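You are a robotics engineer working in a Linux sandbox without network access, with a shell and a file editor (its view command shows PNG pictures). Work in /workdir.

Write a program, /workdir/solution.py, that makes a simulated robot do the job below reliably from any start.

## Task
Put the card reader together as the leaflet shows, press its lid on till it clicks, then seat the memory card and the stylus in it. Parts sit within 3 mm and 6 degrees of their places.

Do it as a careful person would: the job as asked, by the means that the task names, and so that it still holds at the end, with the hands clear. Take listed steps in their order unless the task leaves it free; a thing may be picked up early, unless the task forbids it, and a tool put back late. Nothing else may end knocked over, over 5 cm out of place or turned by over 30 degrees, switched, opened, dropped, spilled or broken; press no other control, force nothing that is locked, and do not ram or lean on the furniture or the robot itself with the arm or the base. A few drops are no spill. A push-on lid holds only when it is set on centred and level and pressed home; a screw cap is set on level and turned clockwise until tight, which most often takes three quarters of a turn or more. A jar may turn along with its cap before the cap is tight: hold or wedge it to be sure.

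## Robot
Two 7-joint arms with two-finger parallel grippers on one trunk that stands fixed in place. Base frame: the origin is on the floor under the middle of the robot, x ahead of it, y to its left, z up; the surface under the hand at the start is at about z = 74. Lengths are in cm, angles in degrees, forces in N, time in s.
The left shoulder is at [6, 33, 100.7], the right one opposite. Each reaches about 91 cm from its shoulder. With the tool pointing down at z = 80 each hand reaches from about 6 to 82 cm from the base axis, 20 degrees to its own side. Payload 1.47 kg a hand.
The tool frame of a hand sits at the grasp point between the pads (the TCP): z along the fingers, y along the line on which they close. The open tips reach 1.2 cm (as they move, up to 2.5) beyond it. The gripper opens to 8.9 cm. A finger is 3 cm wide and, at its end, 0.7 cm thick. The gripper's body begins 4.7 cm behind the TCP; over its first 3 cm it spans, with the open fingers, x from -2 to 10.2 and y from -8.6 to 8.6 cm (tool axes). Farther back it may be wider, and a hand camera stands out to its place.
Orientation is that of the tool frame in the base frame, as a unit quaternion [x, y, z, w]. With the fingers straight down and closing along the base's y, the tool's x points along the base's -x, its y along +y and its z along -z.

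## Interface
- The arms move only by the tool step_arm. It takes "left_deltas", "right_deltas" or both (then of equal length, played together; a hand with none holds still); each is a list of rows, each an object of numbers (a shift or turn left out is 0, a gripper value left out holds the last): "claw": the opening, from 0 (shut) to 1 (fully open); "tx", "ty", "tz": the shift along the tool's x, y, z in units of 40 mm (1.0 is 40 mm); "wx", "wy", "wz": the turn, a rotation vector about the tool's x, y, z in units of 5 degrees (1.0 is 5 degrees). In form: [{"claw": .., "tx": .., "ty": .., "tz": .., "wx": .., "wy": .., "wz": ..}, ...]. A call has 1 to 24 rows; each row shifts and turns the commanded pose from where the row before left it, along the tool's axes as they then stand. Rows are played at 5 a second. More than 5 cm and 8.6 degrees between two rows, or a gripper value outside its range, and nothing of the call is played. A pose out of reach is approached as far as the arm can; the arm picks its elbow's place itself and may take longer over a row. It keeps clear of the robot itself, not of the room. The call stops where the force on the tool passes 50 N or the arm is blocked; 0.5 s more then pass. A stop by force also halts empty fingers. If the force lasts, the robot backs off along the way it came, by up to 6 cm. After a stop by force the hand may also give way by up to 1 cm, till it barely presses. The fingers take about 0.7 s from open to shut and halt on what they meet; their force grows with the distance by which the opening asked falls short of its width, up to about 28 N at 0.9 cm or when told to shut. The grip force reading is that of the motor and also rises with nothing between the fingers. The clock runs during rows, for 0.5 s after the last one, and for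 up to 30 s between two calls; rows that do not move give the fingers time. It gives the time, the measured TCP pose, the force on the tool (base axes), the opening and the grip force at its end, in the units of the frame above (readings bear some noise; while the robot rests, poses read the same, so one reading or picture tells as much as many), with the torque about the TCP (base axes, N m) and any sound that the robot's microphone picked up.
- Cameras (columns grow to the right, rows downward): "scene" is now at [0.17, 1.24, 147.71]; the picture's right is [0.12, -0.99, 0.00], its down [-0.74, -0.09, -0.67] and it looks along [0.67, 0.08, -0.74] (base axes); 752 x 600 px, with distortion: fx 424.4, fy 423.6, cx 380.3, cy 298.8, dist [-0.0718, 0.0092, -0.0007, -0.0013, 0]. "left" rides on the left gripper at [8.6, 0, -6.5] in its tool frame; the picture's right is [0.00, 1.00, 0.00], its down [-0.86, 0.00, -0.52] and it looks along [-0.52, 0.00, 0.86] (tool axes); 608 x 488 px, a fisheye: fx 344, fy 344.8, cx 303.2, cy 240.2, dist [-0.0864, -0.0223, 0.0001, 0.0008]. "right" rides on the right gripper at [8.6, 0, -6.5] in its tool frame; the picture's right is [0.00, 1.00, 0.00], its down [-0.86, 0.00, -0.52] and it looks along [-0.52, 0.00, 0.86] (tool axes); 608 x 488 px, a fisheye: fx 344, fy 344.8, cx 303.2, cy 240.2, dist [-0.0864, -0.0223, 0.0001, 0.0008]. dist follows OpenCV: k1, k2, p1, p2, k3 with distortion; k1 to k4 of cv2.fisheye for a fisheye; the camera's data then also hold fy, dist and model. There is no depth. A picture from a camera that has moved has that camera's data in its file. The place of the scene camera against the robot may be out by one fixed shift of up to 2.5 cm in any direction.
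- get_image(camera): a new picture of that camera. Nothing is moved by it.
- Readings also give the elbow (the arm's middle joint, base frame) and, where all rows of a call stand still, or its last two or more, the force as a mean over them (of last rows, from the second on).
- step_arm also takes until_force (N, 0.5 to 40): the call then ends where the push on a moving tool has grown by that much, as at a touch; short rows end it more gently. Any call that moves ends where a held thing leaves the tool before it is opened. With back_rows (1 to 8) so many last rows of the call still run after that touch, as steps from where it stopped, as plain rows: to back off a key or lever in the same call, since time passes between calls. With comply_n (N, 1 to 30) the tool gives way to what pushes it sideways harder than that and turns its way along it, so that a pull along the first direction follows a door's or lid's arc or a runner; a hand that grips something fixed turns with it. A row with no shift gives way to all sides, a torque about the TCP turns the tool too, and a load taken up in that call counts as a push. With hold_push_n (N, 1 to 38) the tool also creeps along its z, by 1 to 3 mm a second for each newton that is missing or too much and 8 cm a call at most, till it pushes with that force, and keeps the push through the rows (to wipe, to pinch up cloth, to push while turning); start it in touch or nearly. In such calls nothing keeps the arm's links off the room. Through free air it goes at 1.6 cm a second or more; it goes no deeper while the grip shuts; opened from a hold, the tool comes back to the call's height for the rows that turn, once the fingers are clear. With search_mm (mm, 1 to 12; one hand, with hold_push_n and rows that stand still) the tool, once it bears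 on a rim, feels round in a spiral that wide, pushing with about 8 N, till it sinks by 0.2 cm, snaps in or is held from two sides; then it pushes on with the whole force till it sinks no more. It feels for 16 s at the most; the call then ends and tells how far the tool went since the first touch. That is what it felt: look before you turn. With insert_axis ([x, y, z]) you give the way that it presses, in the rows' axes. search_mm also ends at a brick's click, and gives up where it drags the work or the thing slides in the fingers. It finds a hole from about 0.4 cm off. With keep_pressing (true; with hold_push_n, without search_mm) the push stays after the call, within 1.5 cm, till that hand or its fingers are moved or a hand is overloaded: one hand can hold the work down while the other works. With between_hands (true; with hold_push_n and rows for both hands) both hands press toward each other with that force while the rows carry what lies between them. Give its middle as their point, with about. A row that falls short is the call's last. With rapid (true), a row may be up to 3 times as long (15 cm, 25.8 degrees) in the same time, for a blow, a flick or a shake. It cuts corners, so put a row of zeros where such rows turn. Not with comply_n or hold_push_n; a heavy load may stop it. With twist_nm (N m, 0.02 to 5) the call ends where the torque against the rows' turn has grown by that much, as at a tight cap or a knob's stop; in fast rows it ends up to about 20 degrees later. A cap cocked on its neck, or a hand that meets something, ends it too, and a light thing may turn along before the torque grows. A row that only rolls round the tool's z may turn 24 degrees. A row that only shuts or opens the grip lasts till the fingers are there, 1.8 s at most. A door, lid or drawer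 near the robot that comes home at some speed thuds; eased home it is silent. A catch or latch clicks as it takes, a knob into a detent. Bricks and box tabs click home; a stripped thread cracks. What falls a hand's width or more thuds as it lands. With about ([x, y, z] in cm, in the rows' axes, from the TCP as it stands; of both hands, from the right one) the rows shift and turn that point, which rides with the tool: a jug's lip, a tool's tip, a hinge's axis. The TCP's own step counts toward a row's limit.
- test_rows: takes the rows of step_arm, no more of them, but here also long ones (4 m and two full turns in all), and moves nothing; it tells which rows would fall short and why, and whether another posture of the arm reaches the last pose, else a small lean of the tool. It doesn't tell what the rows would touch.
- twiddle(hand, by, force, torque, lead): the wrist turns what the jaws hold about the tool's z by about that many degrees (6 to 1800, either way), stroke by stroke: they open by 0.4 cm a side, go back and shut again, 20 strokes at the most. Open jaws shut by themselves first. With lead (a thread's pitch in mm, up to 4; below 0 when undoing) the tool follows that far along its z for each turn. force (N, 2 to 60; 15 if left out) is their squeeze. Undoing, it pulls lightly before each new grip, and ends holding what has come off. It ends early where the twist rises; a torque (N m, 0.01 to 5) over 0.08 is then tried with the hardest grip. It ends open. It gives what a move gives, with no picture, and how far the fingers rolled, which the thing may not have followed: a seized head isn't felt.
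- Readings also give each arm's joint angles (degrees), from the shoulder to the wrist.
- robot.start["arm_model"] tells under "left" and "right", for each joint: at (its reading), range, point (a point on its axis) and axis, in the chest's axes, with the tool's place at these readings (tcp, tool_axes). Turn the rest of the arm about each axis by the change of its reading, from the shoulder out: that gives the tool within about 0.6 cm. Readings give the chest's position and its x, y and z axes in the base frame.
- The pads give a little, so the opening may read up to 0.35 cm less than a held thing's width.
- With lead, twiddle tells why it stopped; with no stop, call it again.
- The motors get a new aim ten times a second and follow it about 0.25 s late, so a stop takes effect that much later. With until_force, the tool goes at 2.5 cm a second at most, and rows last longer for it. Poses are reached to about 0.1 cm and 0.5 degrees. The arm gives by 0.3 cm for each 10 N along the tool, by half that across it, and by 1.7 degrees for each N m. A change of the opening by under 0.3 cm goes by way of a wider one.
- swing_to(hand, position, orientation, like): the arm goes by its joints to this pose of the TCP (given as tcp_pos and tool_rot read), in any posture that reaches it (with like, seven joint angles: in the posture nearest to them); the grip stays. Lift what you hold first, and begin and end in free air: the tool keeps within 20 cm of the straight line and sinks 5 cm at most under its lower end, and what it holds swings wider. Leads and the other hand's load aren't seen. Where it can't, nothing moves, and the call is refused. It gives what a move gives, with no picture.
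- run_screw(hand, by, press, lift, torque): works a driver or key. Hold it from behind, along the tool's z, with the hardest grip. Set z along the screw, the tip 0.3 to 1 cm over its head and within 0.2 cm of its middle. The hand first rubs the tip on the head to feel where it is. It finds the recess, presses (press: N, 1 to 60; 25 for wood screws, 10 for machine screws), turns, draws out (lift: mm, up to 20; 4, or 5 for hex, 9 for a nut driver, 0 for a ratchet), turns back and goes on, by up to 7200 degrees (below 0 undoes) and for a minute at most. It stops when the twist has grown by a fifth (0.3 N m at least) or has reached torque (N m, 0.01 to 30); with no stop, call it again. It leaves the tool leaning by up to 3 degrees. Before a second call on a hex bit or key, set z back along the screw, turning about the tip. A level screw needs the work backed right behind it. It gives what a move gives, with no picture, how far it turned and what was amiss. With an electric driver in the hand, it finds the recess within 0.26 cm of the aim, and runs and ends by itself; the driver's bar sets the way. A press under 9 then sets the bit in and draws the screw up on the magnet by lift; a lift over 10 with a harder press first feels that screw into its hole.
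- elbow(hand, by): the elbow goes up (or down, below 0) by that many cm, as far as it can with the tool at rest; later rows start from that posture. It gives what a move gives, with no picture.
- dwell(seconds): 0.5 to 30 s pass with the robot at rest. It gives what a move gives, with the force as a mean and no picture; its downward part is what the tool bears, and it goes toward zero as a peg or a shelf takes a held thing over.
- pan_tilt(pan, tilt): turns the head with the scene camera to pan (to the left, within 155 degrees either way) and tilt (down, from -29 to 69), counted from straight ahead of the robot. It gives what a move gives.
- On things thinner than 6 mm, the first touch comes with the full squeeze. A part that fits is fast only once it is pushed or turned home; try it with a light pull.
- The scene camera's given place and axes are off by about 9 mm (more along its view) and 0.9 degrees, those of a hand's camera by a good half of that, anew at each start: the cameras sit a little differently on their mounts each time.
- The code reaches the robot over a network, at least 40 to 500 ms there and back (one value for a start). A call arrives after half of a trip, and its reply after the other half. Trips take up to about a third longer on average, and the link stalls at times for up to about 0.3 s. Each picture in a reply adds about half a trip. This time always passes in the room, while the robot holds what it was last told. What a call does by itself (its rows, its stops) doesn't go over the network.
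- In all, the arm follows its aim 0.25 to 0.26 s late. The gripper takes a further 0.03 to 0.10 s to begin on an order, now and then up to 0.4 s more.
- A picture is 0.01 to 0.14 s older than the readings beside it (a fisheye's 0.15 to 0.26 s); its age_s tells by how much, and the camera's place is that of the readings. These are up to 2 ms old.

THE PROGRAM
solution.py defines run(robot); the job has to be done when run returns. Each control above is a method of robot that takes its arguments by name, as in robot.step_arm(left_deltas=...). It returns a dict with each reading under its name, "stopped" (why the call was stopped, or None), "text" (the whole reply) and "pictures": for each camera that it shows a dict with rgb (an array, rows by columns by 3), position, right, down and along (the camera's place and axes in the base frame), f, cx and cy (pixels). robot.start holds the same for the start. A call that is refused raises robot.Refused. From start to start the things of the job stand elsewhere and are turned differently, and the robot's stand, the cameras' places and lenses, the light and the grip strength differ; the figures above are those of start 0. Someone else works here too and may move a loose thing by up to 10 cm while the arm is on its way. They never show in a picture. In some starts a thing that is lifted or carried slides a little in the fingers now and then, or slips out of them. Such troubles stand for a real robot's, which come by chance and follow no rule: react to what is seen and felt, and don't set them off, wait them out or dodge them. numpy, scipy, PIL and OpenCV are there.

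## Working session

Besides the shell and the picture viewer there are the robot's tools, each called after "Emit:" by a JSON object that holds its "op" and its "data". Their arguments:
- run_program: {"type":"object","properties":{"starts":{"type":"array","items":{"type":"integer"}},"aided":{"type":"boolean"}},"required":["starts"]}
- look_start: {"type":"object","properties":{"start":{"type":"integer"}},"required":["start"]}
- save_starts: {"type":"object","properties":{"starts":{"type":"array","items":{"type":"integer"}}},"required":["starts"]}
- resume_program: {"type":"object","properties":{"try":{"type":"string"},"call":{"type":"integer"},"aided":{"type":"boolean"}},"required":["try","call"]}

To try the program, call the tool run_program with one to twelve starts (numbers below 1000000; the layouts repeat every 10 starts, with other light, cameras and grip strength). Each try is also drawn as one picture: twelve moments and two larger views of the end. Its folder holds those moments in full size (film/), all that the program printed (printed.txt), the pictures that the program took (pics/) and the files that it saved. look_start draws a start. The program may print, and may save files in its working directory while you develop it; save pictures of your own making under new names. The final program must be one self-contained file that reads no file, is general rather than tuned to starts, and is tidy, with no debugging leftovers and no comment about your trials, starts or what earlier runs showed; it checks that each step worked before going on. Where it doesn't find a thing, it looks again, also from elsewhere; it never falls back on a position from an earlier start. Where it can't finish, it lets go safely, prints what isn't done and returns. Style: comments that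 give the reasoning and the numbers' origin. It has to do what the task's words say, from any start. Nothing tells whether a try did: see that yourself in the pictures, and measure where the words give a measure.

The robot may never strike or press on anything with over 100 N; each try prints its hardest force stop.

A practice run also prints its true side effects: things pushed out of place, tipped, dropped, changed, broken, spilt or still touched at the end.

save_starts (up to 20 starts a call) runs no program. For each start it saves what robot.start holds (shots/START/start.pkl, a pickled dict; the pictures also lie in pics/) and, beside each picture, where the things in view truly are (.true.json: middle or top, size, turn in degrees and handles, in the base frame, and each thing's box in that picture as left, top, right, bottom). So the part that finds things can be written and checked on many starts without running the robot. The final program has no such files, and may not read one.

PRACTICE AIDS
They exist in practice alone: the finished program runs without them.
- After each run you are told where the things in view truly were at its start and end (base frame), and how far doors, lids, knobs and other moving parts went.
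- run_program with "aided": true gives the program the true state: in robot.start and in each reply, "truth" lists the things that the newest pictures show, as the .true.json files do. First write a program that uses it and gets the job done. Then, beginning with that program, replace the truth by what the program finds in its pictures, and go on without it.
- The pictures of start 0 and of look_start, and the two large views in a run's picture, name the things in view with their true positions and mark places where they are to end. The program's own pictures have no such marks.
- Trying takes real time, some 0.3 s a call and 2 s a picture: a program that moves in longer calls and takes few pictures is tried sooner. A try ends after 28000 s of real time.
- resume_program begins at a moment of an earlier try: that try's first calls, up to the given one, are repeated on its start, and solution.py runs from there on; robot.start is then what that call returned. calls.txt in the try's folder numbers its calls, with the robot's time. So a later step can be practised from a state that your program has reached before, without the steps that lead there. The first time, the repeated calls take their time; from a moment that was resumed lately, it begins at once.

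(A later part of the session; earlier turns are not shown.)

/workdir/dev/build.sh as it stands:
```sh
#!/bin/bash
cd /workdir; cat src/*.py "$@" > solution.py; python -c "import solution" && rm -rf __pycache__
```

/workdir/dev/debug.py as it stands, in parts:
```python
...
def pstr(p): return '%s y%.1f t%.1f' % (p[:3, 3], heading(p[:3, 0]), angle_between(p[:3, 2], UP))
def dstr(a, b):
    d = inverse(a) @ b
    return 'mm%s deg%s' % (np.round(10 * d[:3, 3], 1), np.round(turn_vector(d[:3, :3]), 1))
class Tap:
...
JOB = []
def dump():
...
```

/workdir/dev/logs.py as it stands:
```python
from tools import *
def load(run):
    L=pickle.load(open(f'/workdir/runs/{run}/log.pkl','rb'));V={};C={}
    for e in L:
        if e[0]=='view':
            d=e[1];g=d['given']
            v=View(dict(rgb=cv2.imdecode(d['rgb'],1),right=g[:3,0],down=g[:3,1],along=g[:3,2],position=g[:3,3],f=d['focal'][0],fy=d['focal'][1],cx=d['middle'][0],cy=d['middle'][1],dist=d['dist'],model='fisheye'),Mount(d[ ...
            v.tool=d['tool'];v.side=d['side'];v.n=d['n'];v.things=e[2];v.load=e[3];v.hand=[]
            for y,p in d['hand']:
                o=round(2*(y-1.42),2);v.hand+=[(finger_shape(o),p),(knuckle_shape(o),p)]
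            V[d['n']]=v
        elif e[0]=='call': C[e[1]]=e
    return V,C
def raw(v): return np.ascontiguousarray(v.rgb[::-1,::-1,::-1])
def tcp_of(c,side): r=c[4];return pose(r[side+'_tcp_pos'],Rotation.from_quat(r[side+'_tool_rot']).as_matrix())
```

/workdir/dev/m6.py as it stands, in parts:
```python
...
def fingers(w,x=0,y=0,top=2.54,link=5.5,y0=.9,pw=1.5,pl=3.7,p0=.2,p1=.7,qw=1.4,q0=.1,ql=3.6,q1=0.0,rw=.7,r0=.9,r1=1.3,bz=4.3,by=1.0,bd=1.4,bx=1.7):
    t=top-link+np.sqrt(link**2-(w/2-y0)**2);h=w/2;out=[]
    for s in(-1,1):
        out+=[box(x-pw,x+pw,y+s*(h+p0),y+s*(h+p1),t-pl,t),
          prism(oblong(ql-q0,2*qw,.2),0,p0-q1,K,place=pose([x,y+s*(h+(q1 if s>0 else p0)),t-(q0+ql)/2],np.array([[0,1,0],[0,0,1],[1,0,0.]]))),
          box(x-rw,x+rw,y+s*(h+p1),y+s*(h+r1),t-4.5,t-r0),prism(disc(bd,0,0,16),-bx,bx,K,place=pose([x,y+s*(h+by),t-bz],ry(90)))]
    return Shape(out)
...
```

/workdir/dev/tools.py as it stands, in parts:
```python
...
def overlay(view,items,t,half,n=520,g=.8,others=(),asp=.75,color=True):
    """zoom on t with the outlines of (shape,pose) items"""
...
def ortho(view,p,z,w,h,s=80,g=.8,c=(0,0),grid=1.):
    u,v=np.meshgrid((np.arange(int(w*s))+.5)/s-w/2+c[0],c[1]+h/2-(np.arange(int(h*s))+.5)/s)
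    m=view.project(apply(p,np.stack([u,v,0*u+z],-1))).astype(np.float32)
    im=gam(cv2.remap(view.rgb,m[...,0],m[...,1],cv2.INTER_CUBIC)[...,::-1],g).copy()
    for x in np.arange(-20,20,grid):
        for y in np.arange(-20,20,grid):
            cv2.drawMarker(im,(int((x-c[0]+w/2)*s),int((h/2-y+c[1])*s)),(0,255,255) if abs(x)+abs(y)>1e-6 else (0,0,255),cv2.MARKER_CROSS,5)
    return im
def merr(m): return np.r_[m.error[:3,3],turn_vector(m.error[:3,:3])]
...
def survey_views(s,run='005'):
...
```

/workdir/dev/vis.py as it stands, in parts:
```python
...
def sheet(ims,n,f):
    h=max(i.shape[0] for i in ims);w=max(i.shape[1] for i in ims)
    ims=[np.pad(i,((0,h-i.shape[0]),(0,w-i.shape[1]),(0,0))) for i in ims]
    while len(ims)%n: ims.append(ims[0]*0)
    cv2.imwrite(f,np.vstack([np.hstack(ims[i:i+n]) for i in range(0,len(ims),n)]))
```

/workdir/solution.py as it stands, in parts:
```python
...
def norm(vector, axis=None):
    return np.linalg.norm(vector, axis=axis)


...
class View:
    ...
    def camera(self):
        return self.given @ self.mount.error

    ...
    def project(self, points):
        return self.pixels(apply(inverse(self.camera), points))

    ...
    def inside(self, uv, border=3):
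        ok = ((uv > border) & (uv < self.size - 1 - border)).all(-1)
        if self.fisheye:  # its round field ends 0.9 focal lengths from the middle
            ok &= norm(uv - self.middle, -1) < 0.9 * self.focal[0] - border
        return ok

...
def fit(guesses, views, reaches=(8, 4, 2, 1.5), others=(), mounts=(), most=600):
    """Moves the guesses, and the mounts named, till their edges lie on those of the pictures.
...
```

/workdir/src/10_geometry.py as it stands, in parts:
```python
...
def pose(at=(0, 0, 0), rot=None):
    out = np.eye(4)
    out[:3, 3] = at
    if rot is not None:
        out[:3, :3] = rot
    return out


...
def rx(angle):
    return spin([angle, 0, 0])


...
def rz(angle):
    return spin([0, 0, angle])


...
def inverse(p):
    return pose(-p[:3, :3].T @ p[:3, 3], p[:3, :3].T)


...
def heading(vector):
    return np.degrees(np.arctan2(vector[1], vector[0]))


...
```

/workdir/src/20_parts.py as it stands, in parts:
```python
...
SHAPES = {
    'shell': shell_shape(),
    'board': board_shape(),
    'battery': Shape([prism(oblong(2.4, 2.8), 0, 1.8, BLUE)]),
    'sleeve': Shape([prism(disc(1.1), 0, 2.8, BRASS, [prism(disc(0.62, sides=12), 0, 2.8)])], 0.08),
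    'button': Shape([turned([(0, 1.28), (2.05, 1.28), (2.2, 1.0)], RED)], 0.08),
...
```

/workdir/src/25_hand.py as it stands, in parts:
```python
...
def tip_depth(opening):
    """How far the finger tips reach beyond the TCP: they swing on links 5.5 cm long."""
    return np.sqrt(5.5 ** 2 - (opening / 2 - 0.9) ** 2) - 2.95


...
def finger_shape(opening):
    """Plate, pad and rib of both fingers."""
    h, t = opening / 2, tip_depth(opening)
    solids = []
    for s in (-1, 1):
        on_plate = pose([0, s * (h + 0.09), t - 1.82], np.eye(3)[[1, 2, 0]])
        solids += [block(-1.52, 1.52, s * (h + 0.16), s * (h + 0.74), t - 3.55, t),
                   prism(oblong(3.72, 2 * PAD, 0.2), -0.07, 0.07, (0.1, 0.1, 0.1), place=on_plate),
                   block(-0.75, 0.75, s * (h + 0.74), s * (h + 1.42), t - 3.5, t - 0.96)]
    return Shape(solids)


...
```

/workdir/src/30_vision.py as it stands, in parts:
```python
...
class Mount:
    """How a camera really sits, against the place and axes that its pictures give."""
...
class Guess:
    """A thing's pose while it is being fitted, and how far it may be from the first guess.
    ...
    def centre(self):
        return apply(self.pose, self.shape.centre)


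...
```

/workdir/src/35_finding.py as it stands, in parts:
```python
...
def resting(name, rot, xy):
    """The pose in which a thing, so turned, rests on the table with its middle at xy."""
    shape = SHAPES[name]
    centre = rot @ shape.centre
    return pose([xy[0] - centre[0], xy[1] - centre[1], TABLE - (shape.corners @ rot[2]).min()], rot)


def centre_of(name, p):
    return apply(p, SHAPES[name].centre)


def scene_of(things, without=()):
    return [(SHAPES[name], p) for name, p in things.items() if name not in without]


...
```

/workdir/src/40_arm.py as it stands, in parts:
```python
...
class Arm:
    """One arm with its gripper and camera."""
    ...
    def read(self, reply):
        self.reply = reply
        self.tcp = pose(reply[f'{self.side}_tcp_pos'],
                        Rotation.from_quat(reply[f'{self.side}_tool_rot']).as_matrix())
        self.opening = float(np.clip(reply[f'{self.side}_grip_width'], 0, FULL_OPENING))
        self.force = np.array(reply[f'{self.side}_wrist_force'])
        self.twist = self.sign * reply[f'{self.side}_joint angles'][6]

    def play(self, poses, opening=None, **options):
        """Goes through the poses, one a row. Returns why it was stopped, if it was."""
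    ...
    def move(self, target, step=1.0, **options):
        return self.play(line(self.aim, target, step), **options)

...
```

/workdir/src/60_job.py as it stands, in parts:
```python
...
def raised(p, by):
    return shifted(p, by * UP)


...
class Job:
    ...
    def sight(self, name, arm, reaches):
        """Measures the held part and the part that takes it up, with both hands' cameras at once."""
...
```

```bash
cd /workdir; python - <<'E'
import json,glob
for s in range(20):
    T={}
    for f in glob.glob(f'shots/{s}/pics/*true.json'):
        d=json.load(open(f))
        for t in (d if isinstance(d,list) else d.get('things',[])): T[t['name']]=t
    if s==0: print(T['reader shell'])
    print(s,[(k.split()[-1],T[k]['centre'][2]) for k in ('reader shell','battery pack','reader lid') if k in T])
E
cat > dev/t14.py <<'E'
from logs import *
V,C=load('006_start7')
T=V[min(n for n in V if 'shell' in V[n].things)].things
for side in ('left','right'):
  for tag,sel in (('survey',lambda n:n<36),('all',lambda n:True)):
    vs=[v for n,v in V.items() if v.side==side and sel(n) and v.load is None and not(n-1 in V)]
    m=Mount(vs[0].mount.error);e0=merr(m)
    for v in vs: v.mount=m
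    G=[];
    # a thing is used in the views taken while it had not been moved
    moved={'shell':44,'board':56,'battery':92,'sleeve':128,'button':168,'pipe':206,'lid':244,'card':284}
    names=['board','battery','sleeve','button','pipe','lid','shell']
    GG={k:Guess(SHAPES[k],resting(k,rz(heading(T[k][:3,0])),centre_of(k,T[k])),[3,3,.001,.01,.01,20]) for k in names}
    import types
    # per-view visibility
    _O=Outline
    class O2(Outline):
        def __init__(s,view,shape,p,others=(),most=600):
            _O.__init__(s,view,shape,p,others,most)
            k=[k for k in names if SHAPES[k] is shape]
            if k and view.n>moved[k[0]]: s.points=s.points[:0]
    globals()['Outline']=O2
    fit(list(GG.values()),vs,(8,4,2,1.5,1.5),mounts=[m])
    globals()['Outline']=_O
    print(side,tag,len(vs),'fingers-only',e0,'things',merr(m),'sd',np.sqrt(np.diag(m.spread))*[1,1,1,57,57,57],[round(g.agreement,2) for g in GG.values()])
    print('   ',{k:np.round(g.centre[:2],2).tolist() for k,g in GG.items()})
    v=vs[0];h=v.hand;v.hand=[];f=Guess(h[0][0],h[0][1],[1,1,1,.01,.01,.01]);fit([f],[v],(12,8,4,2,1.5));v.hand=h
    print('    fingers seen off by',(inverse(h[0][1])@f.pose)[:3,3],f.agreement)
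E
python dev/t14.py
```

```text
{'name': 'reader shell', 'centre': [67.7, -1.1, 74.6], 'size': [9.6, 5.6, 1.3], 'yaw': -98.0, 'tilt': 0, 'foot_top_z': [74.0, 75.3], 'box': [108, 273, 172, 316]}
0 [('shell', 74.6), ('pack', 74.9), ('lid', 75.2)]
1 [('shell', 74.6), ('pack', 74.9), ('lid', 75.2)]
2 [('shell', 74.6), ('pack', 74.9), ('lid', 75.2)]
3 [('shell', 74.6), ('pack', 74.9), ('lid', 75.2)]
4 [('shell', 74.6), ('pack', 74.9), ('lid', 75.2)]
5 [('shell', 74.6), ('pack', 74.9), ('lid', 75.2)]
6 [('shell', 74.6), ('pack', 74.9), ('lid', 75.2)]
7 [('shell', 74.6), ('pack', 74.9), ('lid', 75.2)]
8 [('shell', 74.6), ('pack', 74.9), ('lid', 75.2)]
9 [('shell', 74.6), ('pack', 74.9), ('lid', 75.2)]
10 [('shell', 74.6), ('pack', 74.9), ('lid', 75.2)]
11 [('shell', 74.6), ('pack', 74.9), ('lid', 75.2)]
12 [('shell', 74.6), ('pack', 74.9), ('lid', 75.2)]
13 [('shell', 74.6), ('pack', 74.9), ('lid', 75.2)]
14 [('shell', 74.6), ('pack', 74.9), ('lid', 75.2)]
15 [('shell', 74.6), ('pack', 74.9), ('lid', 75.2)]
16 [('shell', 74.6), ('pack', 74.9), ('lid', 75.2)]
17 [('shell', 74.6), ('pack', 74.9), ('lid', 75.2)]
18 [('shell', 74.6), ('pack', 74.9), ('lid', 75.2)]
19 [('shell', 74.6), ('pack', 74.9), ('lid', 75.2)]
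left survey 5 fingers-only [-0.037  0.771 -0.18  -0.144  0.37  -0.007] things [ 0.023  0.974 -0.355 -0.025  0.237 -0.037] sd [0.031 0.036 0.016 0.083 0.051 0.027] [np.float64(0.76), np.float64(0.97), np.float64(0.87), np.float64(0.87), np.float64(0.92), np.float64(0.78), np.float64(0.68)]
    {'board': [70.46, 5.59], 'battery': [58.36, 6.64], 'sleeve': [67.45, -4.56], 'button': [72.78, 11.31], 'pipe': [58.77, -6.33], 'lid': [51.0, 16.6], 'shell': [44.78, -11.87]}
    fingers seen off by [-0.07   0.034 -0.237] 0.5725171510409943
left all 19 fingers-only [ 0.023  0.974 -0.355 -0.025  0.237 -0.037] things [ 0.035  0.953 -0.355 -0.103  0.27  -0.06 ] sd [0.01  0.01  0.006 0.028 0.022 0.016] [np.float64(0.32), np.float64(0.59), np.float64(0.5), np.float64(0.64), np.float64(0.76), np.float64(0.76), np.float64(0.28)]
    {'board': [70.47, 5.56], 'battery': [58.35, 6.62], 'sleeve': [67.46, -4.56], 'button': [72.79, 11.29], 'pipe': [58.79, -6.33], 'lid': [50.99, 16.58], 'shell': [44.81, -11.88]}
    fingers seen off by [-0.061  0.055 -0.237] 0.5727730443884232
right survey 4 fingers-only [ 0.309 -0.734  1.813 -0.253  0.526  0.431] things [ 0.35  -0.581  1.648 -0.062  0.455  0.351] sd [0.788 0.273 0.078 0.098 0.057 0.025] [np.float64(0.86), np.float64(0.98), np.float64(0.77), np.float64(0.89), np.float64(0.92), np.float64(0.8), np.float64(0.75)]
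    {'board': [70.39, 5.67], 'battery': [58.28, 6.76], 'sleeve': [67.37, -4.45], 'button': [72.74, 11.45], 'pipe': [58.69, -6.23], 'lid': [50.91, 16.73], 'shell': [44.74, -11.74]}
    fingers seen off by [-0.029  0.038 -0.193] 0.47665684406468356
right all 13 fingers-only [ 0.35  -0.581  1.648 -0.062  0.455  0.351] things [ 0.376 -0.583  1.624 -0.053  0.576  0.37 ] sd [0.018 0.017 0.014 0.041 0.041 0.019] [np.float64(0.3), np.float64(0.36), np.float64(0.48), np.float64(0.46), np.float64(0.66), np.float64(0.65), np.float64(0.34)]
    {'board': [70.4, 5.59], 'battery': [58.29, 6.68], 'sleeve': [67.37, -4.59], 'button': [72.75, 11.36], 'pipe': [58.7, -6.31], 'lid': [50.92, 16.61], 'shell': [44.74, -11.83]}
    fingers seen off by [-0.016  0.084 -0.212] 0.479698498412341
```

```bash
cd /workdir; grep -n "until_force" runs/00[2-5]_start*/solution.py | cut -c1-220 | head; for r in 002_start0 003_start7 004_start6 005_start0; do echo == $r; head -c 900 runs/$r/printed.txt; done
```

```text
runs/003_start7/solution.py:70:        r=R.play([dict(tz=.025)]*24,until_force=2)
== 002_start0
dict_keys(['stopped', 'text', 'time_s', 'left_tcp_pos', 'left_tool_rot', 'left_wrist_force', 'left_ft_torque', 'left_grip_width', 'left_finger_force', 'left_joint angles', 'left_elbow', 'right_tcp_pos', 'right_tool_rot', 'right_wrist_force', 'right_ft_torque', 'right_grip_width', 'right_finger_force', 'right_joint angles', 'right_elbow', 'chest position', 'chest axes', 'head pan, tilt', 'truth', 'pictures', 'arm_model'])
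[{'name': 'reader shell', 'centre': [67.7, -1.1, 74.6], 'size': [9.6, 5.6, 1.3], 'yaw': -98.0, 'tilt': 0, 'foot_top_z': [74.0, 75.3]}, {'name': 'circuit board', 'centre': [58.3, -1.9, 74.8], 'size': [5.5, 4.3, 1.6], 'yaw': -156.0, 'tilt': 0, 'foot_top_z': [74.0, 75.6]}, {'name': 'battery pack', 'centre': [53.8, 14.2, 74.9], 'size': [2.4, 2.8, 1.8], 'yaw': -7.0, 'tilt': 0, 'foot_top_z': [74.0, 75.8]}, {'name': 'brass sleeve', 'centre': [49.3, -4.8, 75.4], 'size': [1.1, 1.== 003_start7
go left [ 40  45 102] -> [ 39.86  45.07 101.88] angerr 0.16 [-0.2, -0.2, 0.9] 2.0
go right [ 35 -25  80] -> [ 35.08 -24.99  79.86] angerr 0.16 [0.0, -0.1, 0.7] 4.2
go right [ 35.  -25.   77.2] -> [ 35.17 -25.06  77.33] angerr 0.11 [0.0, -0.6, 0.7] 7.3
stopped stopped in row 24 (right hand): the force on the tool changed by as much as was asked; the commanded pose now lies on the row's line, as far along as the tool got
touch 1 8.88 [34.85, -25.05, 75.24] [-0.8, -0.1, 1.5] stopped in row 24 (right hand): the force on the tool changed by as much as was asked; the commanded pose now lies on the row's line, as far along as the tool got
time_s: 12.9
left_tcp_pos: [39.94, 45.09, 101.92]
left_tool_rot: [0.0, 1.0, 0.0, 0.0]
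left_wrist_force: [-0.2, 0.0, 0.0]
left_ft_torque: [0.01, 0.04, 0.02]
left_grip_width: 8.86
left_finger_force: 0.0
left_joint angles: [51.2, -45.0, -52.4, 128.4, -34.3, 84.2,== 004_start6
T still [35.01, 25.0, 83.98] [0.0, 1.0, 0.0, 0.0] [0.8, -0.2, -0.2] 18.6
T still [35.01, 25.0, 83.98] [0.0, 1.0, 0.0, 0.0] [-0.2, 0.5, -0.3] 19.6
T still [35.01, 25.0, 83.98] [0.0, 1.0, 0.0, 0.0] [-0.5, -0.1, 0.0] 20.7
T ty 0.05 [35.01, 25.12, 83.99] [0.0, 1.0, 0.0, 0.0] [0.4, 0.4, -0.4] 21.7
T ty 0.05 [35.01, 25.11, 83.99] [0.0, 1.0, 0.0, 0.0] [-0.5, -1.1, 0.7] 22.7
T ty 0.05 [35.01, 25.11, 83.99] [0.0, 1.0, 0.0, 0.0] [-0.3, 0.1, -0.3] 23.8
T ty 0.05 [34.99, 25.23, 83.98] [0.0, 1.0, 0.0, 0.0] [0.4, -0.4, 0.4] 24.8
T ty 0.05 [34.99, 25.22, 83.98] [0.0, 1.0, 0.0, 0.0] [0.6, 0.4, -0.4] 25.8
T ty -0.05 [34.99, 25.22, 83.98] [0.0, 1.0, 0.0, 0.0] [0.1, -1.1, 1.8] 26.8
T ty -0.05 [34.99, 25.22, 83.98] [0.0, 1.0, 0.0, 0.0] [0.0, -0.7, 0.1] 27.8
T ty -0.05 [35.0, 25.12, 84.08] [0.0, 1.0, 0.0, 0.0] [0.4, 0.0, 0.0] 28.8
T ty -0.05 [34.99, 25.13, 83.97] [0.0, 1.0, 0.0, 0.0] [0.4, 0.5, 0.3] 29.8
T t== 005_start0
[ 35.04  41.84 100.13] [ 35.03 -42.   100.1 ] None
[48.04 34.   92.98] [48.2  -4.15 92.76] None
[48.05 12.12 92.82] [ 47.85 -26.05  92.88] None
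[63.98 13.8  93.18] [ 63.95 -23.88  93.07] None
[63.88 34.26 92.89] [64.26 -6.   93.06] None
```

```bash
cd /workdir; grep -n "^touch" runs/003_start7/printed.txt | cut -c1-90; grep "^T " runs/004_start6/printed.txt | cut -c1-70 | head -60
```

```text
5:touch 1 8.88 [34.85, -25.05, 75.24] [-0.8, -0.1, 1.5] stopped in row 24 (right hand): th
31:touch 0.8 7.1 [35.0, -25.29, 75.83] [0.5, 0.1, 0.7] stopped in row 17 (right hand): the
35:touch 0.6 5.29 [34.89, -25.11, 76.23] [-0.1, -0.4, 0.0] stopped in row 10 (right hand):
39:touch 0.4 3.58 [34.81, -25.16, 76.46] [-0.2, -0.9, 0.0] stopped in row 11 (right hand):
43:touch 0.2 1.82 [34.96, -25.03, 76.54] [0.4, 0.1, 0.3] stopped in row 9 (right hand): th
47:touch 0.1 0.81 [34.88, -24.96, 76.52] [0.2, -0.1, -0.1] stopped in row 12 (right hand):
51:touch 0 0.0 [34.84, -24.9, 76.44] [-0.5, -0.4, 1.2] stopped in row 11 (right hand): the
T still [35.01, 25.0, 83.98] [0.0, 1.0, 0.0, 0.0] [0.8, -0.2, -0.2] 18
T still [35.01, 25.0, 83.98] [0.0, 1.0, 0.0, 0.0] [-0.2, 0.5, -0.3] 19
T still [35.01, 25.0, 83.98] [0.0, 1.0, 0.0, 0.0] [-0.5, -0.1, 0.0] 20
T ty 0.05 [35.01, 25.12, 83.99] [0.0, 1.0, 0.0, 0.0] [0.4, 0.4, -0.4] 
T ty 0.05 [35.01, 25.11, 83.99] [0.0, 1.0, 0.0, 0.0] [-0.5, -1.1, 0.7]
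T ty 0.05 [35.01, 25.11, 83.99] [0.0, 1.0, 0.0, 0.0] [-0.3, 0.1, -0.3]
T ty 0.05 [34.99, 25.23, 83.98] [0.0, 1.0, 0.0, 0.0] [0.4, -0.4, 0.4] 
T ty 0.05 [34.99, 25.22, 83.98] [0.0, 1.0, 0.0, 0.0] [0.6, 0.4, -0.4] 
T ty -0.05 [34.99, 25.22, 83.98] [0.0, 1.0, 0.0, 0.0] [0.1, -1.1, 1.8]
T ty -0.05 [34.99, 25.22, 83.98] [0.0, 1.0, 0.0, 0.0] [0.0, -0.7, 0.1]
T ty -0.05 [35.0, 25.12, 84.08] [0.0, 1.0, 0.0, 0.0] [0.4, 0.0, 0.0] 2
T ty -0.05 [34.99, 25.13, 83.97] [0.0, 1.0, 0.0, 0.0] [0.4, 0.5, 0.3] 
T ty -0.05 [35.04, 25.01, 83.99] [0.0, 1.0, 0.0, 0.0] [-0.2, -0.2, 0.3
T ty 0.02 [35.04, 25.01, 83.99] [0.0, 1.0, 0.0, 0.0] [-0.1, -0.1, -0.1
T ty 0.02 [34.98, 25.12, 83.97] [0.0, 1.0, 0.0, 0.0] [0.1, -0.7, 0.1] 
T ty 0.02 [34.99, 25.11, 83.97] [0.0, 1.0, 0.0, 0.0] [0.6, -0.4, 0.3] 
T ty 0.02 [34.99, 25.11, 83.97] [0.0, 1.0, 0.0, 0.0] [-0.1, 0.1, 0.1] 
T ty 0.02 [34.99, 25.11, 83.97] [0.0, 1.0, 0.0, 0.0] [0.8, 0.6, -0.3] 
T tx 0.05 [34.99, 25.11, 83.97] [0.0, 1.0, 0.0, 0.0] [0.5, 0.3, 0.5] 3
T tx 0.05 [34.99, 25.11, 83.97] [0.0, 1.0, 0.0, 0.0] [0.2, 0.0, 0.4] 3
T tx 0.05 [34.92, 25.1, 83.97] [0.0, 1.0, 0.0, 0.0] [0.2, -0.4, -0.7] 
T tx -0.05 [35.01, 25.13, 83.98] [0.0, 1.0, 0.0, 0.0] [0.4, 0.0, 0.0] 
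T tx -0.05 [35.01, 25.13, 83.98] [0.0, 1.0, 0.0, 0.0] [-0.1, 0.2, -0.3
T tx -0.05 [35.01, 25.13, 83.98] [0.0, 1.0, 0.0, 0.0] [0.2, -1.2, -0.3
T tz 0.5 [35.05, 25.08, 83.48] [0.0, 1.0, 0.0, 0.0] [0.2, -0.3, 0.0] 4
T tz 0.5 [34.98, 25.11, 82.93] [0.0, 1.0, 0.0, 0.0] [0.4, -0.7, -0.6] 
T tz 0.5 [35.02, 25.09, 82.49] [0.0, 1.0, 0.0, 0.0] [0.1, 0.2, -0.2] 4
T tz 0.5 [34.96, 25.12, 81.98] [0.0, 1.0, 0.0, 0.0] [0.2, -0.5, -0.2] 
T tz 0.5 [35.03, 25.13, 81.52] [-0.001, 1.0, 0.0, 0.0] [0.2, 0.5, -0.1
T tz 0.5 [34.97, 25.1, 80.99] [-0.001, 1.0, 0.0, -0.001] [-0.9, 0.9, 0
T tz -0.5 [34.95, 25.09, 81.47] [0.0, 1.0, 0.0, 0.001] [-0.4, -0.2, -0
T tz -0.5 [34.99, 25.13, 81.96] [0.0, 1.0, 0.0, 0.0] [0.9, -0.1, -0.2]
T tz -0.5 [35.0, 25.12, 82.55] [0.0, 1.0, 0.0, 0.0] [0.9, 1.0, -0.1] 5
T tz -0.5 [35.06, 25.07, 83.04] [0.0, 1.0, 0.0, 0.001] [0.0, -0.2, 0.4
T tz -0.5 [35.02, 25.0, 83.53] [0.0, 1.0, 0.0, 0.001] [-0.4, 0.3, 0.8]
T tz -0.5 [34.97, 25.09, 83.93] [-0.001, 1.0, 0.0, 0.0] [-0.4, -0.1, -
T tz 3 [34.94, 25.17, 80.87] [-0.001, 1.0, 0.0, -0.001] [-0.5, 0.9, -0
T tz -3 [35.07, 25.11, 84.05] [0.0, 1.0, 0.0, 0.001] [-0.6, -0.4, 0.7]
T tz 3 [35.08, 25.19, 81.06] [-0.001, 1.0, 0.0, -0.001] [0.2, -0.3, -0
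T tz -3 [35.0, 25.24, 83.99] [0.0, 1.0, 0.0, 0.001] [-0.8, 0.4, 0.5] 5
T tz 3 [34.98, 25.34, 80.91] [-0.001, 1.0, 0.001, -0.001] [-0.1, -0.2,
T tz -3 [34.91, 25.18, 83.86] [-0.001, 1.0, 0.0, 0.001] [-0.3, 0.1, 0.
T tz slow 3 [34.99, 25.16, 81.03] [0.0, 1.0, 0.0, -0.001] [-0.2, 0.4, 
T tz slow -3 [35.03, 25.09, 84.04] [0.0, 1.0, 0.0, 0.0] [0.1, -0.2, -0
T tz slow 3 [34.96, 25.14, 81.02] [0.0, 1.0, 0.0, 0.0] [-0.1, -0.3, -0
T tz slow -3 [34.97, 25.11, 84.03] [0.0, 1.0, 0.0, 0.0] [-0.4, -0.1, 0
T still [34.96, 25.11, 84.01] [0.0, 1.0, 0.0, 0.0] [0.6, 0.1, 0.6] 74.
T still [34.96, 25.11, 84.01] [0.0, 1.0, 0.0, 0.0] [-0.3, 0.3, 0.0] 75
T still [34.96, 25.11, 84.01] [0.0, 1.0, 0.0, 0.0] [-0.6, 0.0, -0.5] 7
```

```bash
cd /workdir; python - <<'E'
s=open('src/25_hand.py').read()
s=s.replace('''    """Plate, pad and rib of both fingers."""
    h, t = opening / 2, tip_depth(opening)
''','''    """Plate, pad and rib of both fingers. They look 2.2 mm shorter than a touch shows them to be."""
    h, t = opening / 2, tip_depth(opening) - 0.22
''')
open('src/25_hand.py','w').write(s)
E
cat > dev/mk006.py <<'E'
from logs import *
import base64
V,C=load('006_start7')
n=int(sys.argv[1]);k=min(m for m in V if m>n);v=V[k]
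own={s:[w for m,w in V.items() if w.side==s and m<36][0] for s in('left','right')}
st=dict(things=v.things,seated=[],arms={s:dict(error=own[s].mount.error,camera_on_tool=inverse(own[s].tool)@own[s].given,shoulder=np.array([6,33*(1 if s=='left' else -1),100.7]),load=v.load if v.side==s else None) for s in own})
open('/workdir/dev/state.py','w').write('STATE=%r\n'%base64.b64encode(pickle.dumps(st)).decode())
print(k,v.side,v.load[0],C[n][2])
E
python dev/mk006.py 259
cat >> dev/debug.py <<'E'
def restore(robot):
    import base64
    st = pickle.loads(base64.b64decode(STATE))
    job = Job.__new__(Job); job.robot = Tap(robot); job.things = st['things']; job.seated = st['seated']; job.arms = []
    job.__dict__.update(st.get('extra', {}))
    for side, d in st['arms'].items():
        a = Arm.__new__(Arm); a.robot = job.robot; a.side = side; a.sign = 1 if side == 'left' else -1
        a.read(robot.start); a.aim = d.get('aim', a.tcp.copy()); a.shoulder = d['shoulder']; a.mount = Mount(d['error']); a.camera_on_tool = d['camera_on_tool']; a.load = d['load']
        a.__dict__.update(d.get('extra', {}))
        job.arms.append(a)
    JOB.append(job); return job
E
cat > dev/x3.py <<'E'
def run(robot):
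    job = restore(robot); job.seated = ['shell', 'board', 'battery', 'sleeve', 'button', 'pipe']
    arm = job.arms[1]; out = []
    try:
        held, h, seat = job.sight('lid', arm, (3, 2, 1.5)); out.append(dstr(seat, held.pose))
        ih = inverse(arm.tcp) @ held.pose
        def off(): return dstr(seat, arm.tcp @ ih)
        done = False
        for dx, dy in ((0, 0), (0, 0), (.1, 0), (-.1, 0), (0, .1), (0, -.1), (.1, .1), (-.1, -.1), (.1, -.1), (-.1, .1), (.2, 0), (-.2, 0), (0, .2), (0, -.2)):
            top = seat @ pose([dx, dy, 1.2]) @ inverse(ih)
            arm.play([top, top])
            st = arm.move(raised(top, -1.0), .1, until_force=2.5)
            out.append('%s %s -> %s %s T %s' % (dx, dy, off(), bool(st), arm.reply['right_ft_torque']))
            arm.move(raised(arm.aim, 1.2 - (inverse(seat) @ arm.tcp @ ih)[2, 3]), .3)
        held, h, seat2 = job.sight('lid', arm, (3, 2, 1.5)); out.append(dstr(seat, seat2) + dstr(ih, inverse(arm.tcp) @ held.pose))
    except Exception: out.append(traceback.format_exc()[-600:])
    print('\n'.join(out)); dump()
E
dev/build.sh dev/debug.py dev/state.py dev/x3.py
```

```text
260 right lid step_arm
```

Emit:
{"op": "resume_program", "data": {"try": "006_start7", "call": 259}}

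```text
start 7: the program ran to its end; ended at 579 s after 46 calls; force stops 0; side effects: rd lid is still touched; picture: runs/008_start7/film.png
truly, at the start (base frame, cm): reader shell middle [44.7, -11.9, 74.6], turned 78.0 degrees; circuit board middle [70.4, 5.5, 74.8], turned -146.0 degrees; battery pack middle [58.3, 6.6, 74.9], turned 120.0 degrees; brass sleeve middle [67.4, -4.6, 75.4], turned 93.0 degrees; red button middle [72.7, 11.3, 75.1], turned 18.0 degrees; light pipe middle [58.7, -6.4, 75.2], turned 32.0 degrees; memory card middle [72.0, -13.5, 76.0], turned -90.0 degrees; reader stylus tool middle [85.6, -24.5, 75.0], turned 28.0 degrees; reader lid middle [50.9, 16.5, 75.2], turned -72.0 degrees
truly, at the end (base frame, cm): reader shell middle [47.8, 0.5, 74.6], turned -1.0 degrees; circuit board middle [46.4, 0.5, 75.5], turned -1.0 degrees; battery pack middle [50.7, -0.3, 75.2], turned 179.0 degrees; brass sleeve middle [50.6, 1.9, 75.7], turned 162.0 degrees; red button middle [44.2, -0.4, 75.8], turned -168.0 degrees; light pipe middle [43.3, -5.3, 74.5], turned -15.0 degrees; memory card middle [72.0, -13.5, 76.0], turned -90.0 degrees; reader stylus tool middle [85.6, -24.5, 75.0], turned 28.0 degrees; reader lid middle [46.4, -0.3, 77.1], turned -1.0 degrees
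mm[-0.6  1.3 16.4] deg[ 1.4 -2.   2.3]
0 0 -> mm[ 0.1  1.5 15.4] deg[0.4 0.4 0.2] True T [0.01, 0.05, 0.0]
0 0 -> mm[ 0.5  1.9 13.4] deg[ 0.3 -0.1  0.3] True T [-0.04, 0.02, 0.01]
0.1 0 -> mm[ 0.8 -1.2 13.3] deg[-0.5  0.2 -0.1] True T [0.04, 0.08, 0.07]
-0.1 0 -> mm[-1.4  0.2 12.8] deg[-0.1 -0.1 -0.1] True T [0.05, 0.06, 0.03]
0 0.1 -> mm[ 0.8 -0.1 12.9] deg[-0.1 -0.2 -0.2] True T [0.01, 0.08, -0.01]
0 -0.1 -> mm[-0.5 -1.2 12.2] deg[0.4 0.2 0.3] True T [0.04, 0.07, 0.01]
0.1 0.1 -> mm[ 1.3  1.9 12.5] deg[ 0.1  0.2 -0.1] True T [0.0, 0.03, -0.01]
-0.1 -0.1 -> mm[-0.9 -1.2 12.6] deg[-0.3 -0.3 -0.1] True T [0.03, 0.04, -0.01]
0.1 -0.1 -> mm[-0.1 -1.  12.1] deg[0.2 0.3 0.1] True T [-0.01, 0.04, -0.03]
-0.1 0.1 -> mm[ 0.2  1.  12.1] deg[-0.3 -0.3  0. ] True T [0.02, 0.04, 0.02]
0.2 0 -> mm[ 2.1  0.6 12. ] deg[ 0.3 -0.2  0.1] True T [0.0, 0.03, 0.02]
-0.2 0 -> mm[-3.3 -0.5 11.2] deg[-0.3  0.3 -0.3] True T [0.01, 0.03, 0.04]
0 0.2 -> mm[ 1.5  1.8 11.9] deg[-0.  -0.2  0.1] True T [-0.01, 0.0, 0.02]
0 -0.2 -> mm[-0.9 -0.9 11.5] deg[-0.  -0.2  0.1] True T [0.03, -0.01, 0.01]
mm[0.6 0.2 0. ] deg[ 0. -0.  0.]mm[0.  0.6 0.4] deg[-0.  -1.9 -0.5]
```

```bash
cd /workdir; sed -n '255,262p' runs/006_start7/calls.txt; head -3 runs/008_start7/calls.txt; tail -3 runs/008_start7/calls.txt; wc -l runs/008_start7/calls.txt; ls runs/008_start7 runs/008_start7/film; diff <(head -259 runs/006_start7/calls.txt) <(head -259 runs/008_start7/calls.txt) | head -20
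```

```text
255 511.9 s get_image
256 514.6 s step_arm
257 515.0 s get_image
258 515.5 s get_image
259 518.3 s step_arm
260 518.6 s get_image
261 519.2 s get_image
262 521.8 s step_arm
1 4.3 s step_arm
2 8.7 s step_arm
3 8.9 s get_image
303 577.9 s step_arm
304 578.2 s get_image
305 578.7 s get_image
305 runs/008_start7/calls.txt
runs/008_start7:
calls.txt
film
film.png
log.pkl
pics
printed.txt
solution.py

runs/008_start7/film:
00_0s.png
01_29s.png
02_46s.png
03_99s.png
04_133s.png
05_160s.png
06_205s.png
07_248s.png
08_312s.png
09_402s.png
10_474s.png
11_579s.png
3,259c3,259
< 3 9.1 s get_image
< 4 17.1 s step_arm
< 5 18.3 s step_arm
< 6 18.6 s get_image
< 7 21.1 s step_arm
< 8 22.2 s step_arm
< 9 22.6 s get_image
< 10 25.0 s step_arm
< 11 26.1 s step_arm
< 12 26.5 s get_image
< 13 29.2 s step_arm
< 14 30.3 s step_arm
< 15 30.7 s get_image
< 16 34.8 s step_arm
< 17 38.9 s step_arm
< 18 40.1 s step_arm
< 19 40.4 s get_image
< 20 43.0 s step_arm
< 21 44.0 s step_arm
```

View /workdir/runs/008_start7/film.png

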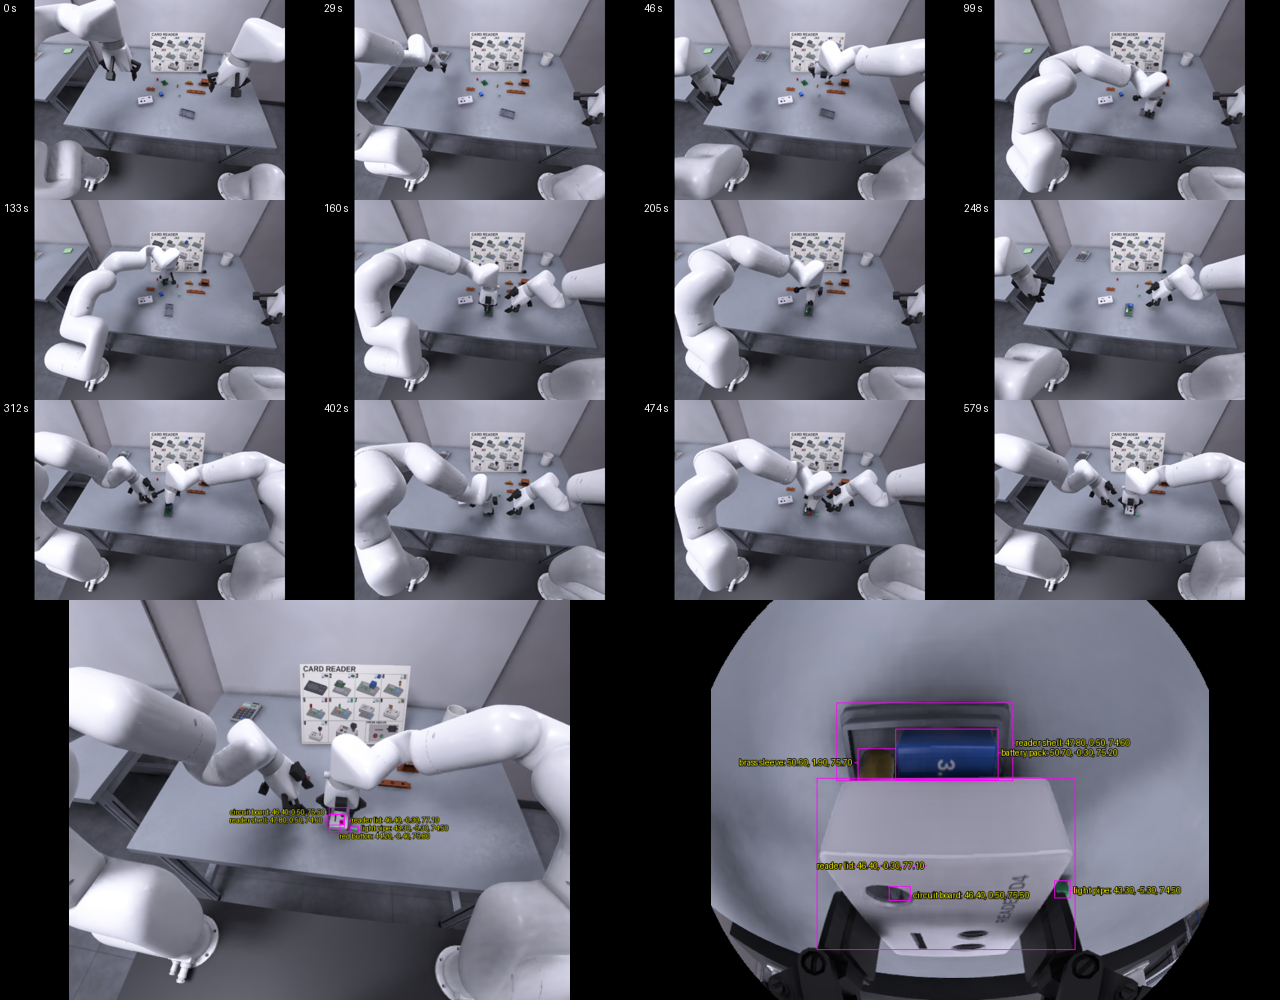

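```bash
cd /workdir; cat > dev/t15.py <<'E'
from logs import *
V,C=load('006_start7')
ims=[]
for n in sorted(V):
    if 274<n<294:
        v=V[n];p=v.things['card'] if v.load is None and n<288 else (v.tool@v.load[1] if v.load else V[n-1].tool@V[n-1].load[1])
        ims.append(overlay(v,[],centre_of('card',p),3.5,400));print(n)
for s in (1,5,8,9):
    vs,S,T=survey_views(s);c=np.array(T['card']['centre'])
    for v in sorted([v for v in vs if v.inside(v.project(c),20)],key=lambda v:norm(v.camera[:3,3]-c))[:2]: ims.append(overlay(v,[],c,4.5,400))
sheet(ims,5,'v/a.png')
E
python dev/t15.py; cat dev/vis.py | head -40; grep -n "go(\|look\|att" runs/005_start0/solution.py | tail -12
```

```text
278
281
287
291
292
import numpy as np,cv2,pickle,glob
from scipy.spatial.transform import Rotation as Rot
def rz(a): return Rot.from_euler('z',a,degrees=True).as_matrix()
def pic(r): return list(r['pictures'].values())[0]
def proj(c,P):
    M=np.array([c['right'],c['down'],c['along']]); q=(np.asarray(P,float)-c['position'])@M.T
    r=np.hypot(q[...,0],q[...,1])+1e-12; th=np.arctan2(r,q[...,2]); k=c['dist']
    if c['model']=='fisheye':
        d=th*(1+k[0]*th**2+k[1]*th**4+k[2]*th**6+k[3]*th**8)
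        return np.stack([c['f']*d*q[...,0]/r+c['cx'],c['fy']*d*q[...,1]/r+c['cy']],-1)
    x=q[...,0]/q[...,2];y=q[...,1]/q[...,2];r2=x*x+y*y;g=1+k[0]*r2+k[1]*r2*r2
    return np.stack([c['f']*(x*g+2*k[2]*x*y+k[3]*(r2+2*x*x))+c['cx'],c['fy']*(y*g+k[2]*(r2+2*y*y)+2*k[3]*x*y)+c['cy']],-1)
def gam(im,g): return (255*(im/255.)**g).astype(np.uint8)
def plane(c,o,ex,ey,w,h,s,g=1,grid=True):
    u,v=np.meshgrid((np.arange(int(w*s))+.5)/s-w/2,h/2-(np.arange(int(h*s))+.5)/s)
    P=np.array(o)+u[...,None]*ex+v[...,None]*ey
    m=proj(c,P).astype(np.float32)
    im=gam(cv2.remap(c['rgb'],m[...,0],m[...,1],cv2.INTER_CUBIC)[...,::-1],g).copy()
    if grid:
        for x in range(-int(w/2),int(w/2)+1):
            for y in range(-int(h/2),int(h/2)+1):
                cv2.drawMarker(im,(int((x+w/2)*s),int((h/2-y)*s)),(0,255,255) if x or y else (0,0,255),cv2.MARKER_CROSS,5)
    return im
def zoom(c,t,half,n=600,g=1):
    a=np.array(t)-c['position'];a/=np.linalg.norm(a);ex=np.cross(a,[0,0,1.]) if abs(a[2])<.97 else -c['right']
    ex=ex-a*(a@ex);ex/=np.linalg.norm(ex);ey=np.cross(ex,a)
    return plane(c,t,ex,ey,2*half,1.5*half,n/2/half,g,False)
def sheet(ims,n,f):
    h=max(i.shape[0] for i in ims);w=max(i.shape[1] for i in ims)
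    ims=[np.pad(i,((0,h-i.shape[0]),(0,w-i.shape[1]),(0,0))) for i in ims]
    while len(ims)%n: ims.append(ims[0]*0)
    cv2.imwrite(f,np.vstack([np.hstack(ims[i:i+n]) for i in range(0,len(ims),n)]))
32:    def go(s,p,R=None,step=4.0,ang=7.5,claw=None,**kw):
51:        A.go(p0+(np.array(p)-p0)*i/n,down(yaw0+(yaw1-yaw0)*i/n,pitch))
55:        A.go([A.p[0],A.p[1],max(safe,A.p[2])])
57:        A.go(p,R); A.play([{}]*2)
59:    A.go([A.p[0],A.p[1],max(safe,A.p[2])])
```

View /workdir/v/a.png

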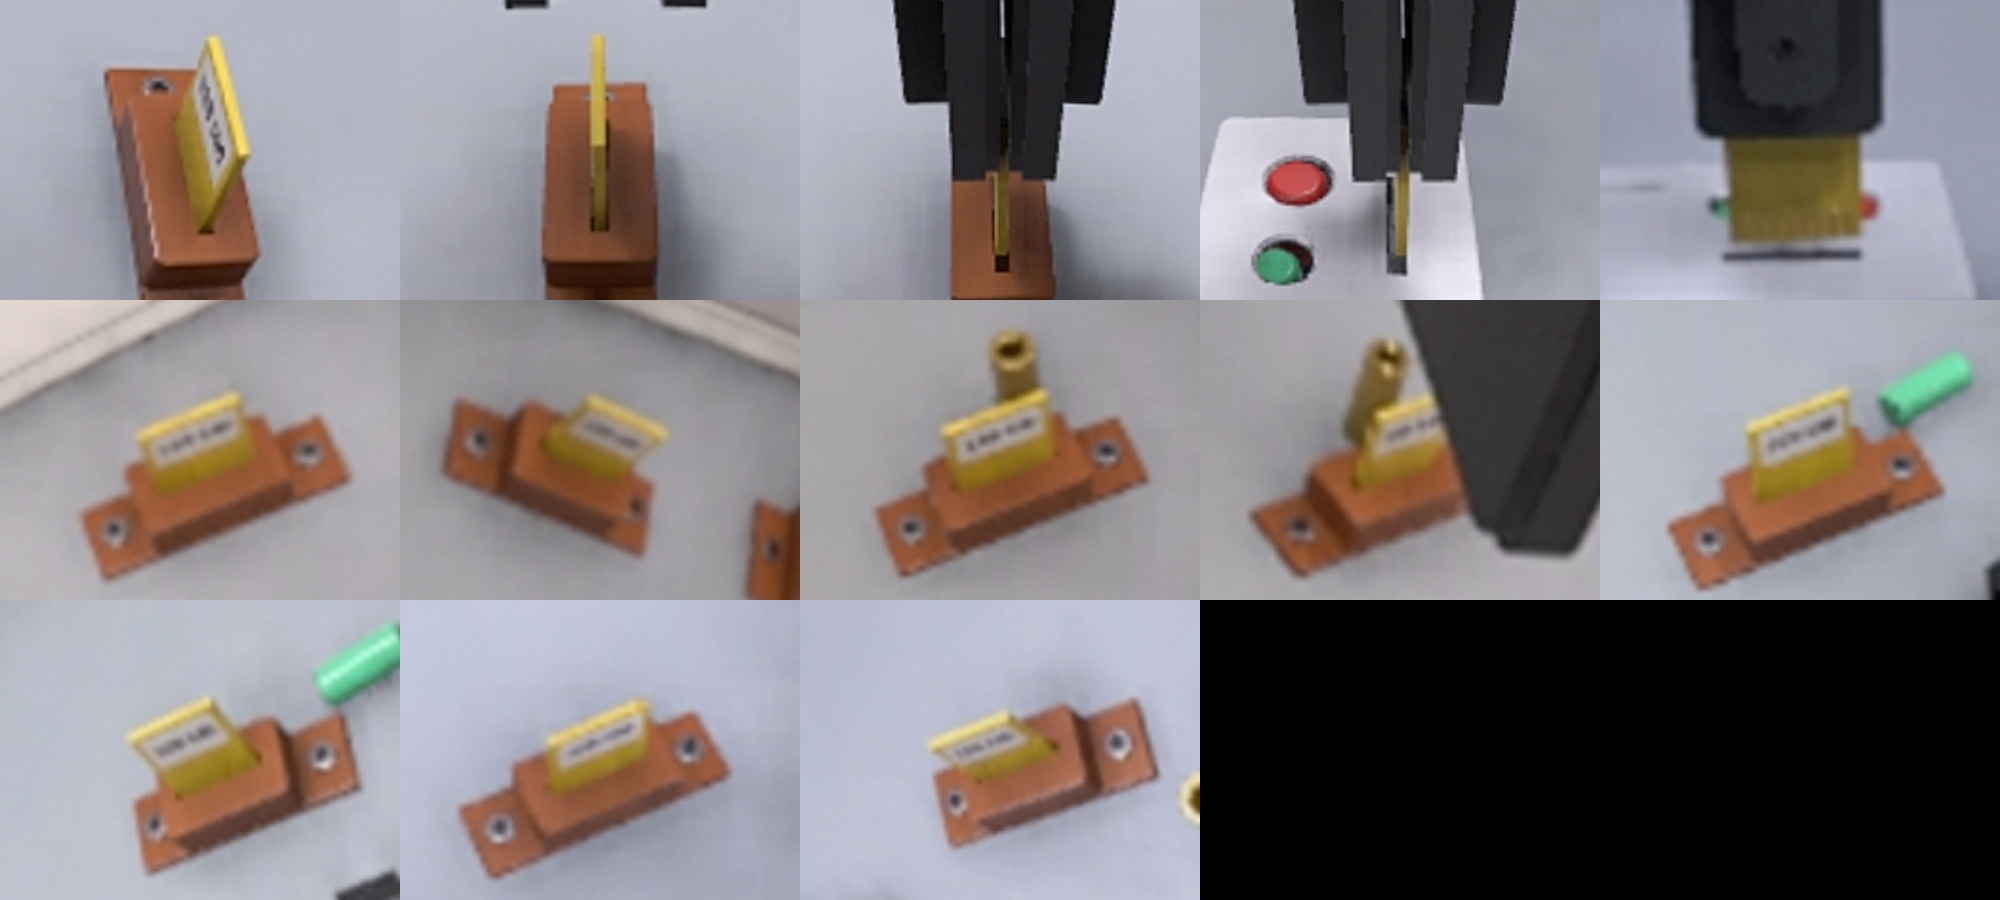

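```bash
cd /workdir; cat > dev/t15.py <<'E'
from logs import *
V,C=load('006_start7')
ims=[]
p=V[287].things['card']
ims.append(ortho(V[278],p@pose([0,-.105,1.6],rx(90)),0,3.5,4,110))
for s in (1,5,8,9):
    vs,S,T=survey_views(s);c=np.array(T['card']['centre']);t=T['card']
    th=pickle.load(open(f'dev/things{s}.pkl','rb'))
    p=pose(c-[0,0,1.6+.14],rz(t['yaw']))
    vv=sorted([v for v in vs if v.inside(v.project(c),20)],key=lambda v:norm(v.camera[:3,3]-c))[:3]
    g=Guess(SHAPES['card'],p,[.3,.3,.2,8,5,5]);fit([g],vv,(4,3,2,1.5),scene_of(th,['card']));print(t,g.agreement,pstr(g.pose),pstr(th['card holder']))
    ims.append(ortho(vv[0],g.pose@pose([0,-.105,1.6],rx(90)),0,3.5,4,110))
sheet(ims,5,'v/a.png')
E
python dev/t15.py
```

```text
{'name': 'memory card', 'centre': [72.0, -3.5, 76.0], 'size': [2.4, 0.2, 3.2], 'yaw': -90.0, 'tilt': 0, 'foot_top_z': [74.4, 77.6]} 0.5434645989369625 [71.838 -3.364 74.184] yaw -89.46 tilt 4.03 [61.947 25.112 74.   ] yaw 90.19 tilt 0.00
{'name': 'memory card', 'centre': [72.0, -23.5, 76.0], 'size': [2.4, 0.2, 3.2], 'yaw': -90.0, 'tilt': 0, 'foot_top_z': [74.4, 77.6]} 0.807633493619873 [ 72.052 -23.566  74.284] yaw -89.77 tilt 1.21 [ 71.961 -23.52   74.   ] yaw 89.91 tilt 0.00
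{'name': 'memory card', 'centre': [72.2, -8.5, 76.0], 'size': [2.4, 0.2, 3.2], 'yaw': -90.0, 'tilt': 8, 'foot_top_z': [74.4, 77.6]} 0.6233993416342821 [72.308 -8.365 74.402] yaw -88.98 tilt 2.73 [61.942 20.089 74.   ] yaw 90.25 tilt 0.00
{'name': 'memory card', 'centre': [67.0, -8.5, 76.0], 'size': [2.4, 0.2, 3.2], 'yaw': -90.0, 'tilt': 0, 'foot_top_z': [74.4, 77.6]} 0.5035689125590364 [66.653 -8.576 74.235] yaw -90.84 tilt 7.10 [56.944 20.008 74.   ] yaw 90.31 tilt 0.00
```

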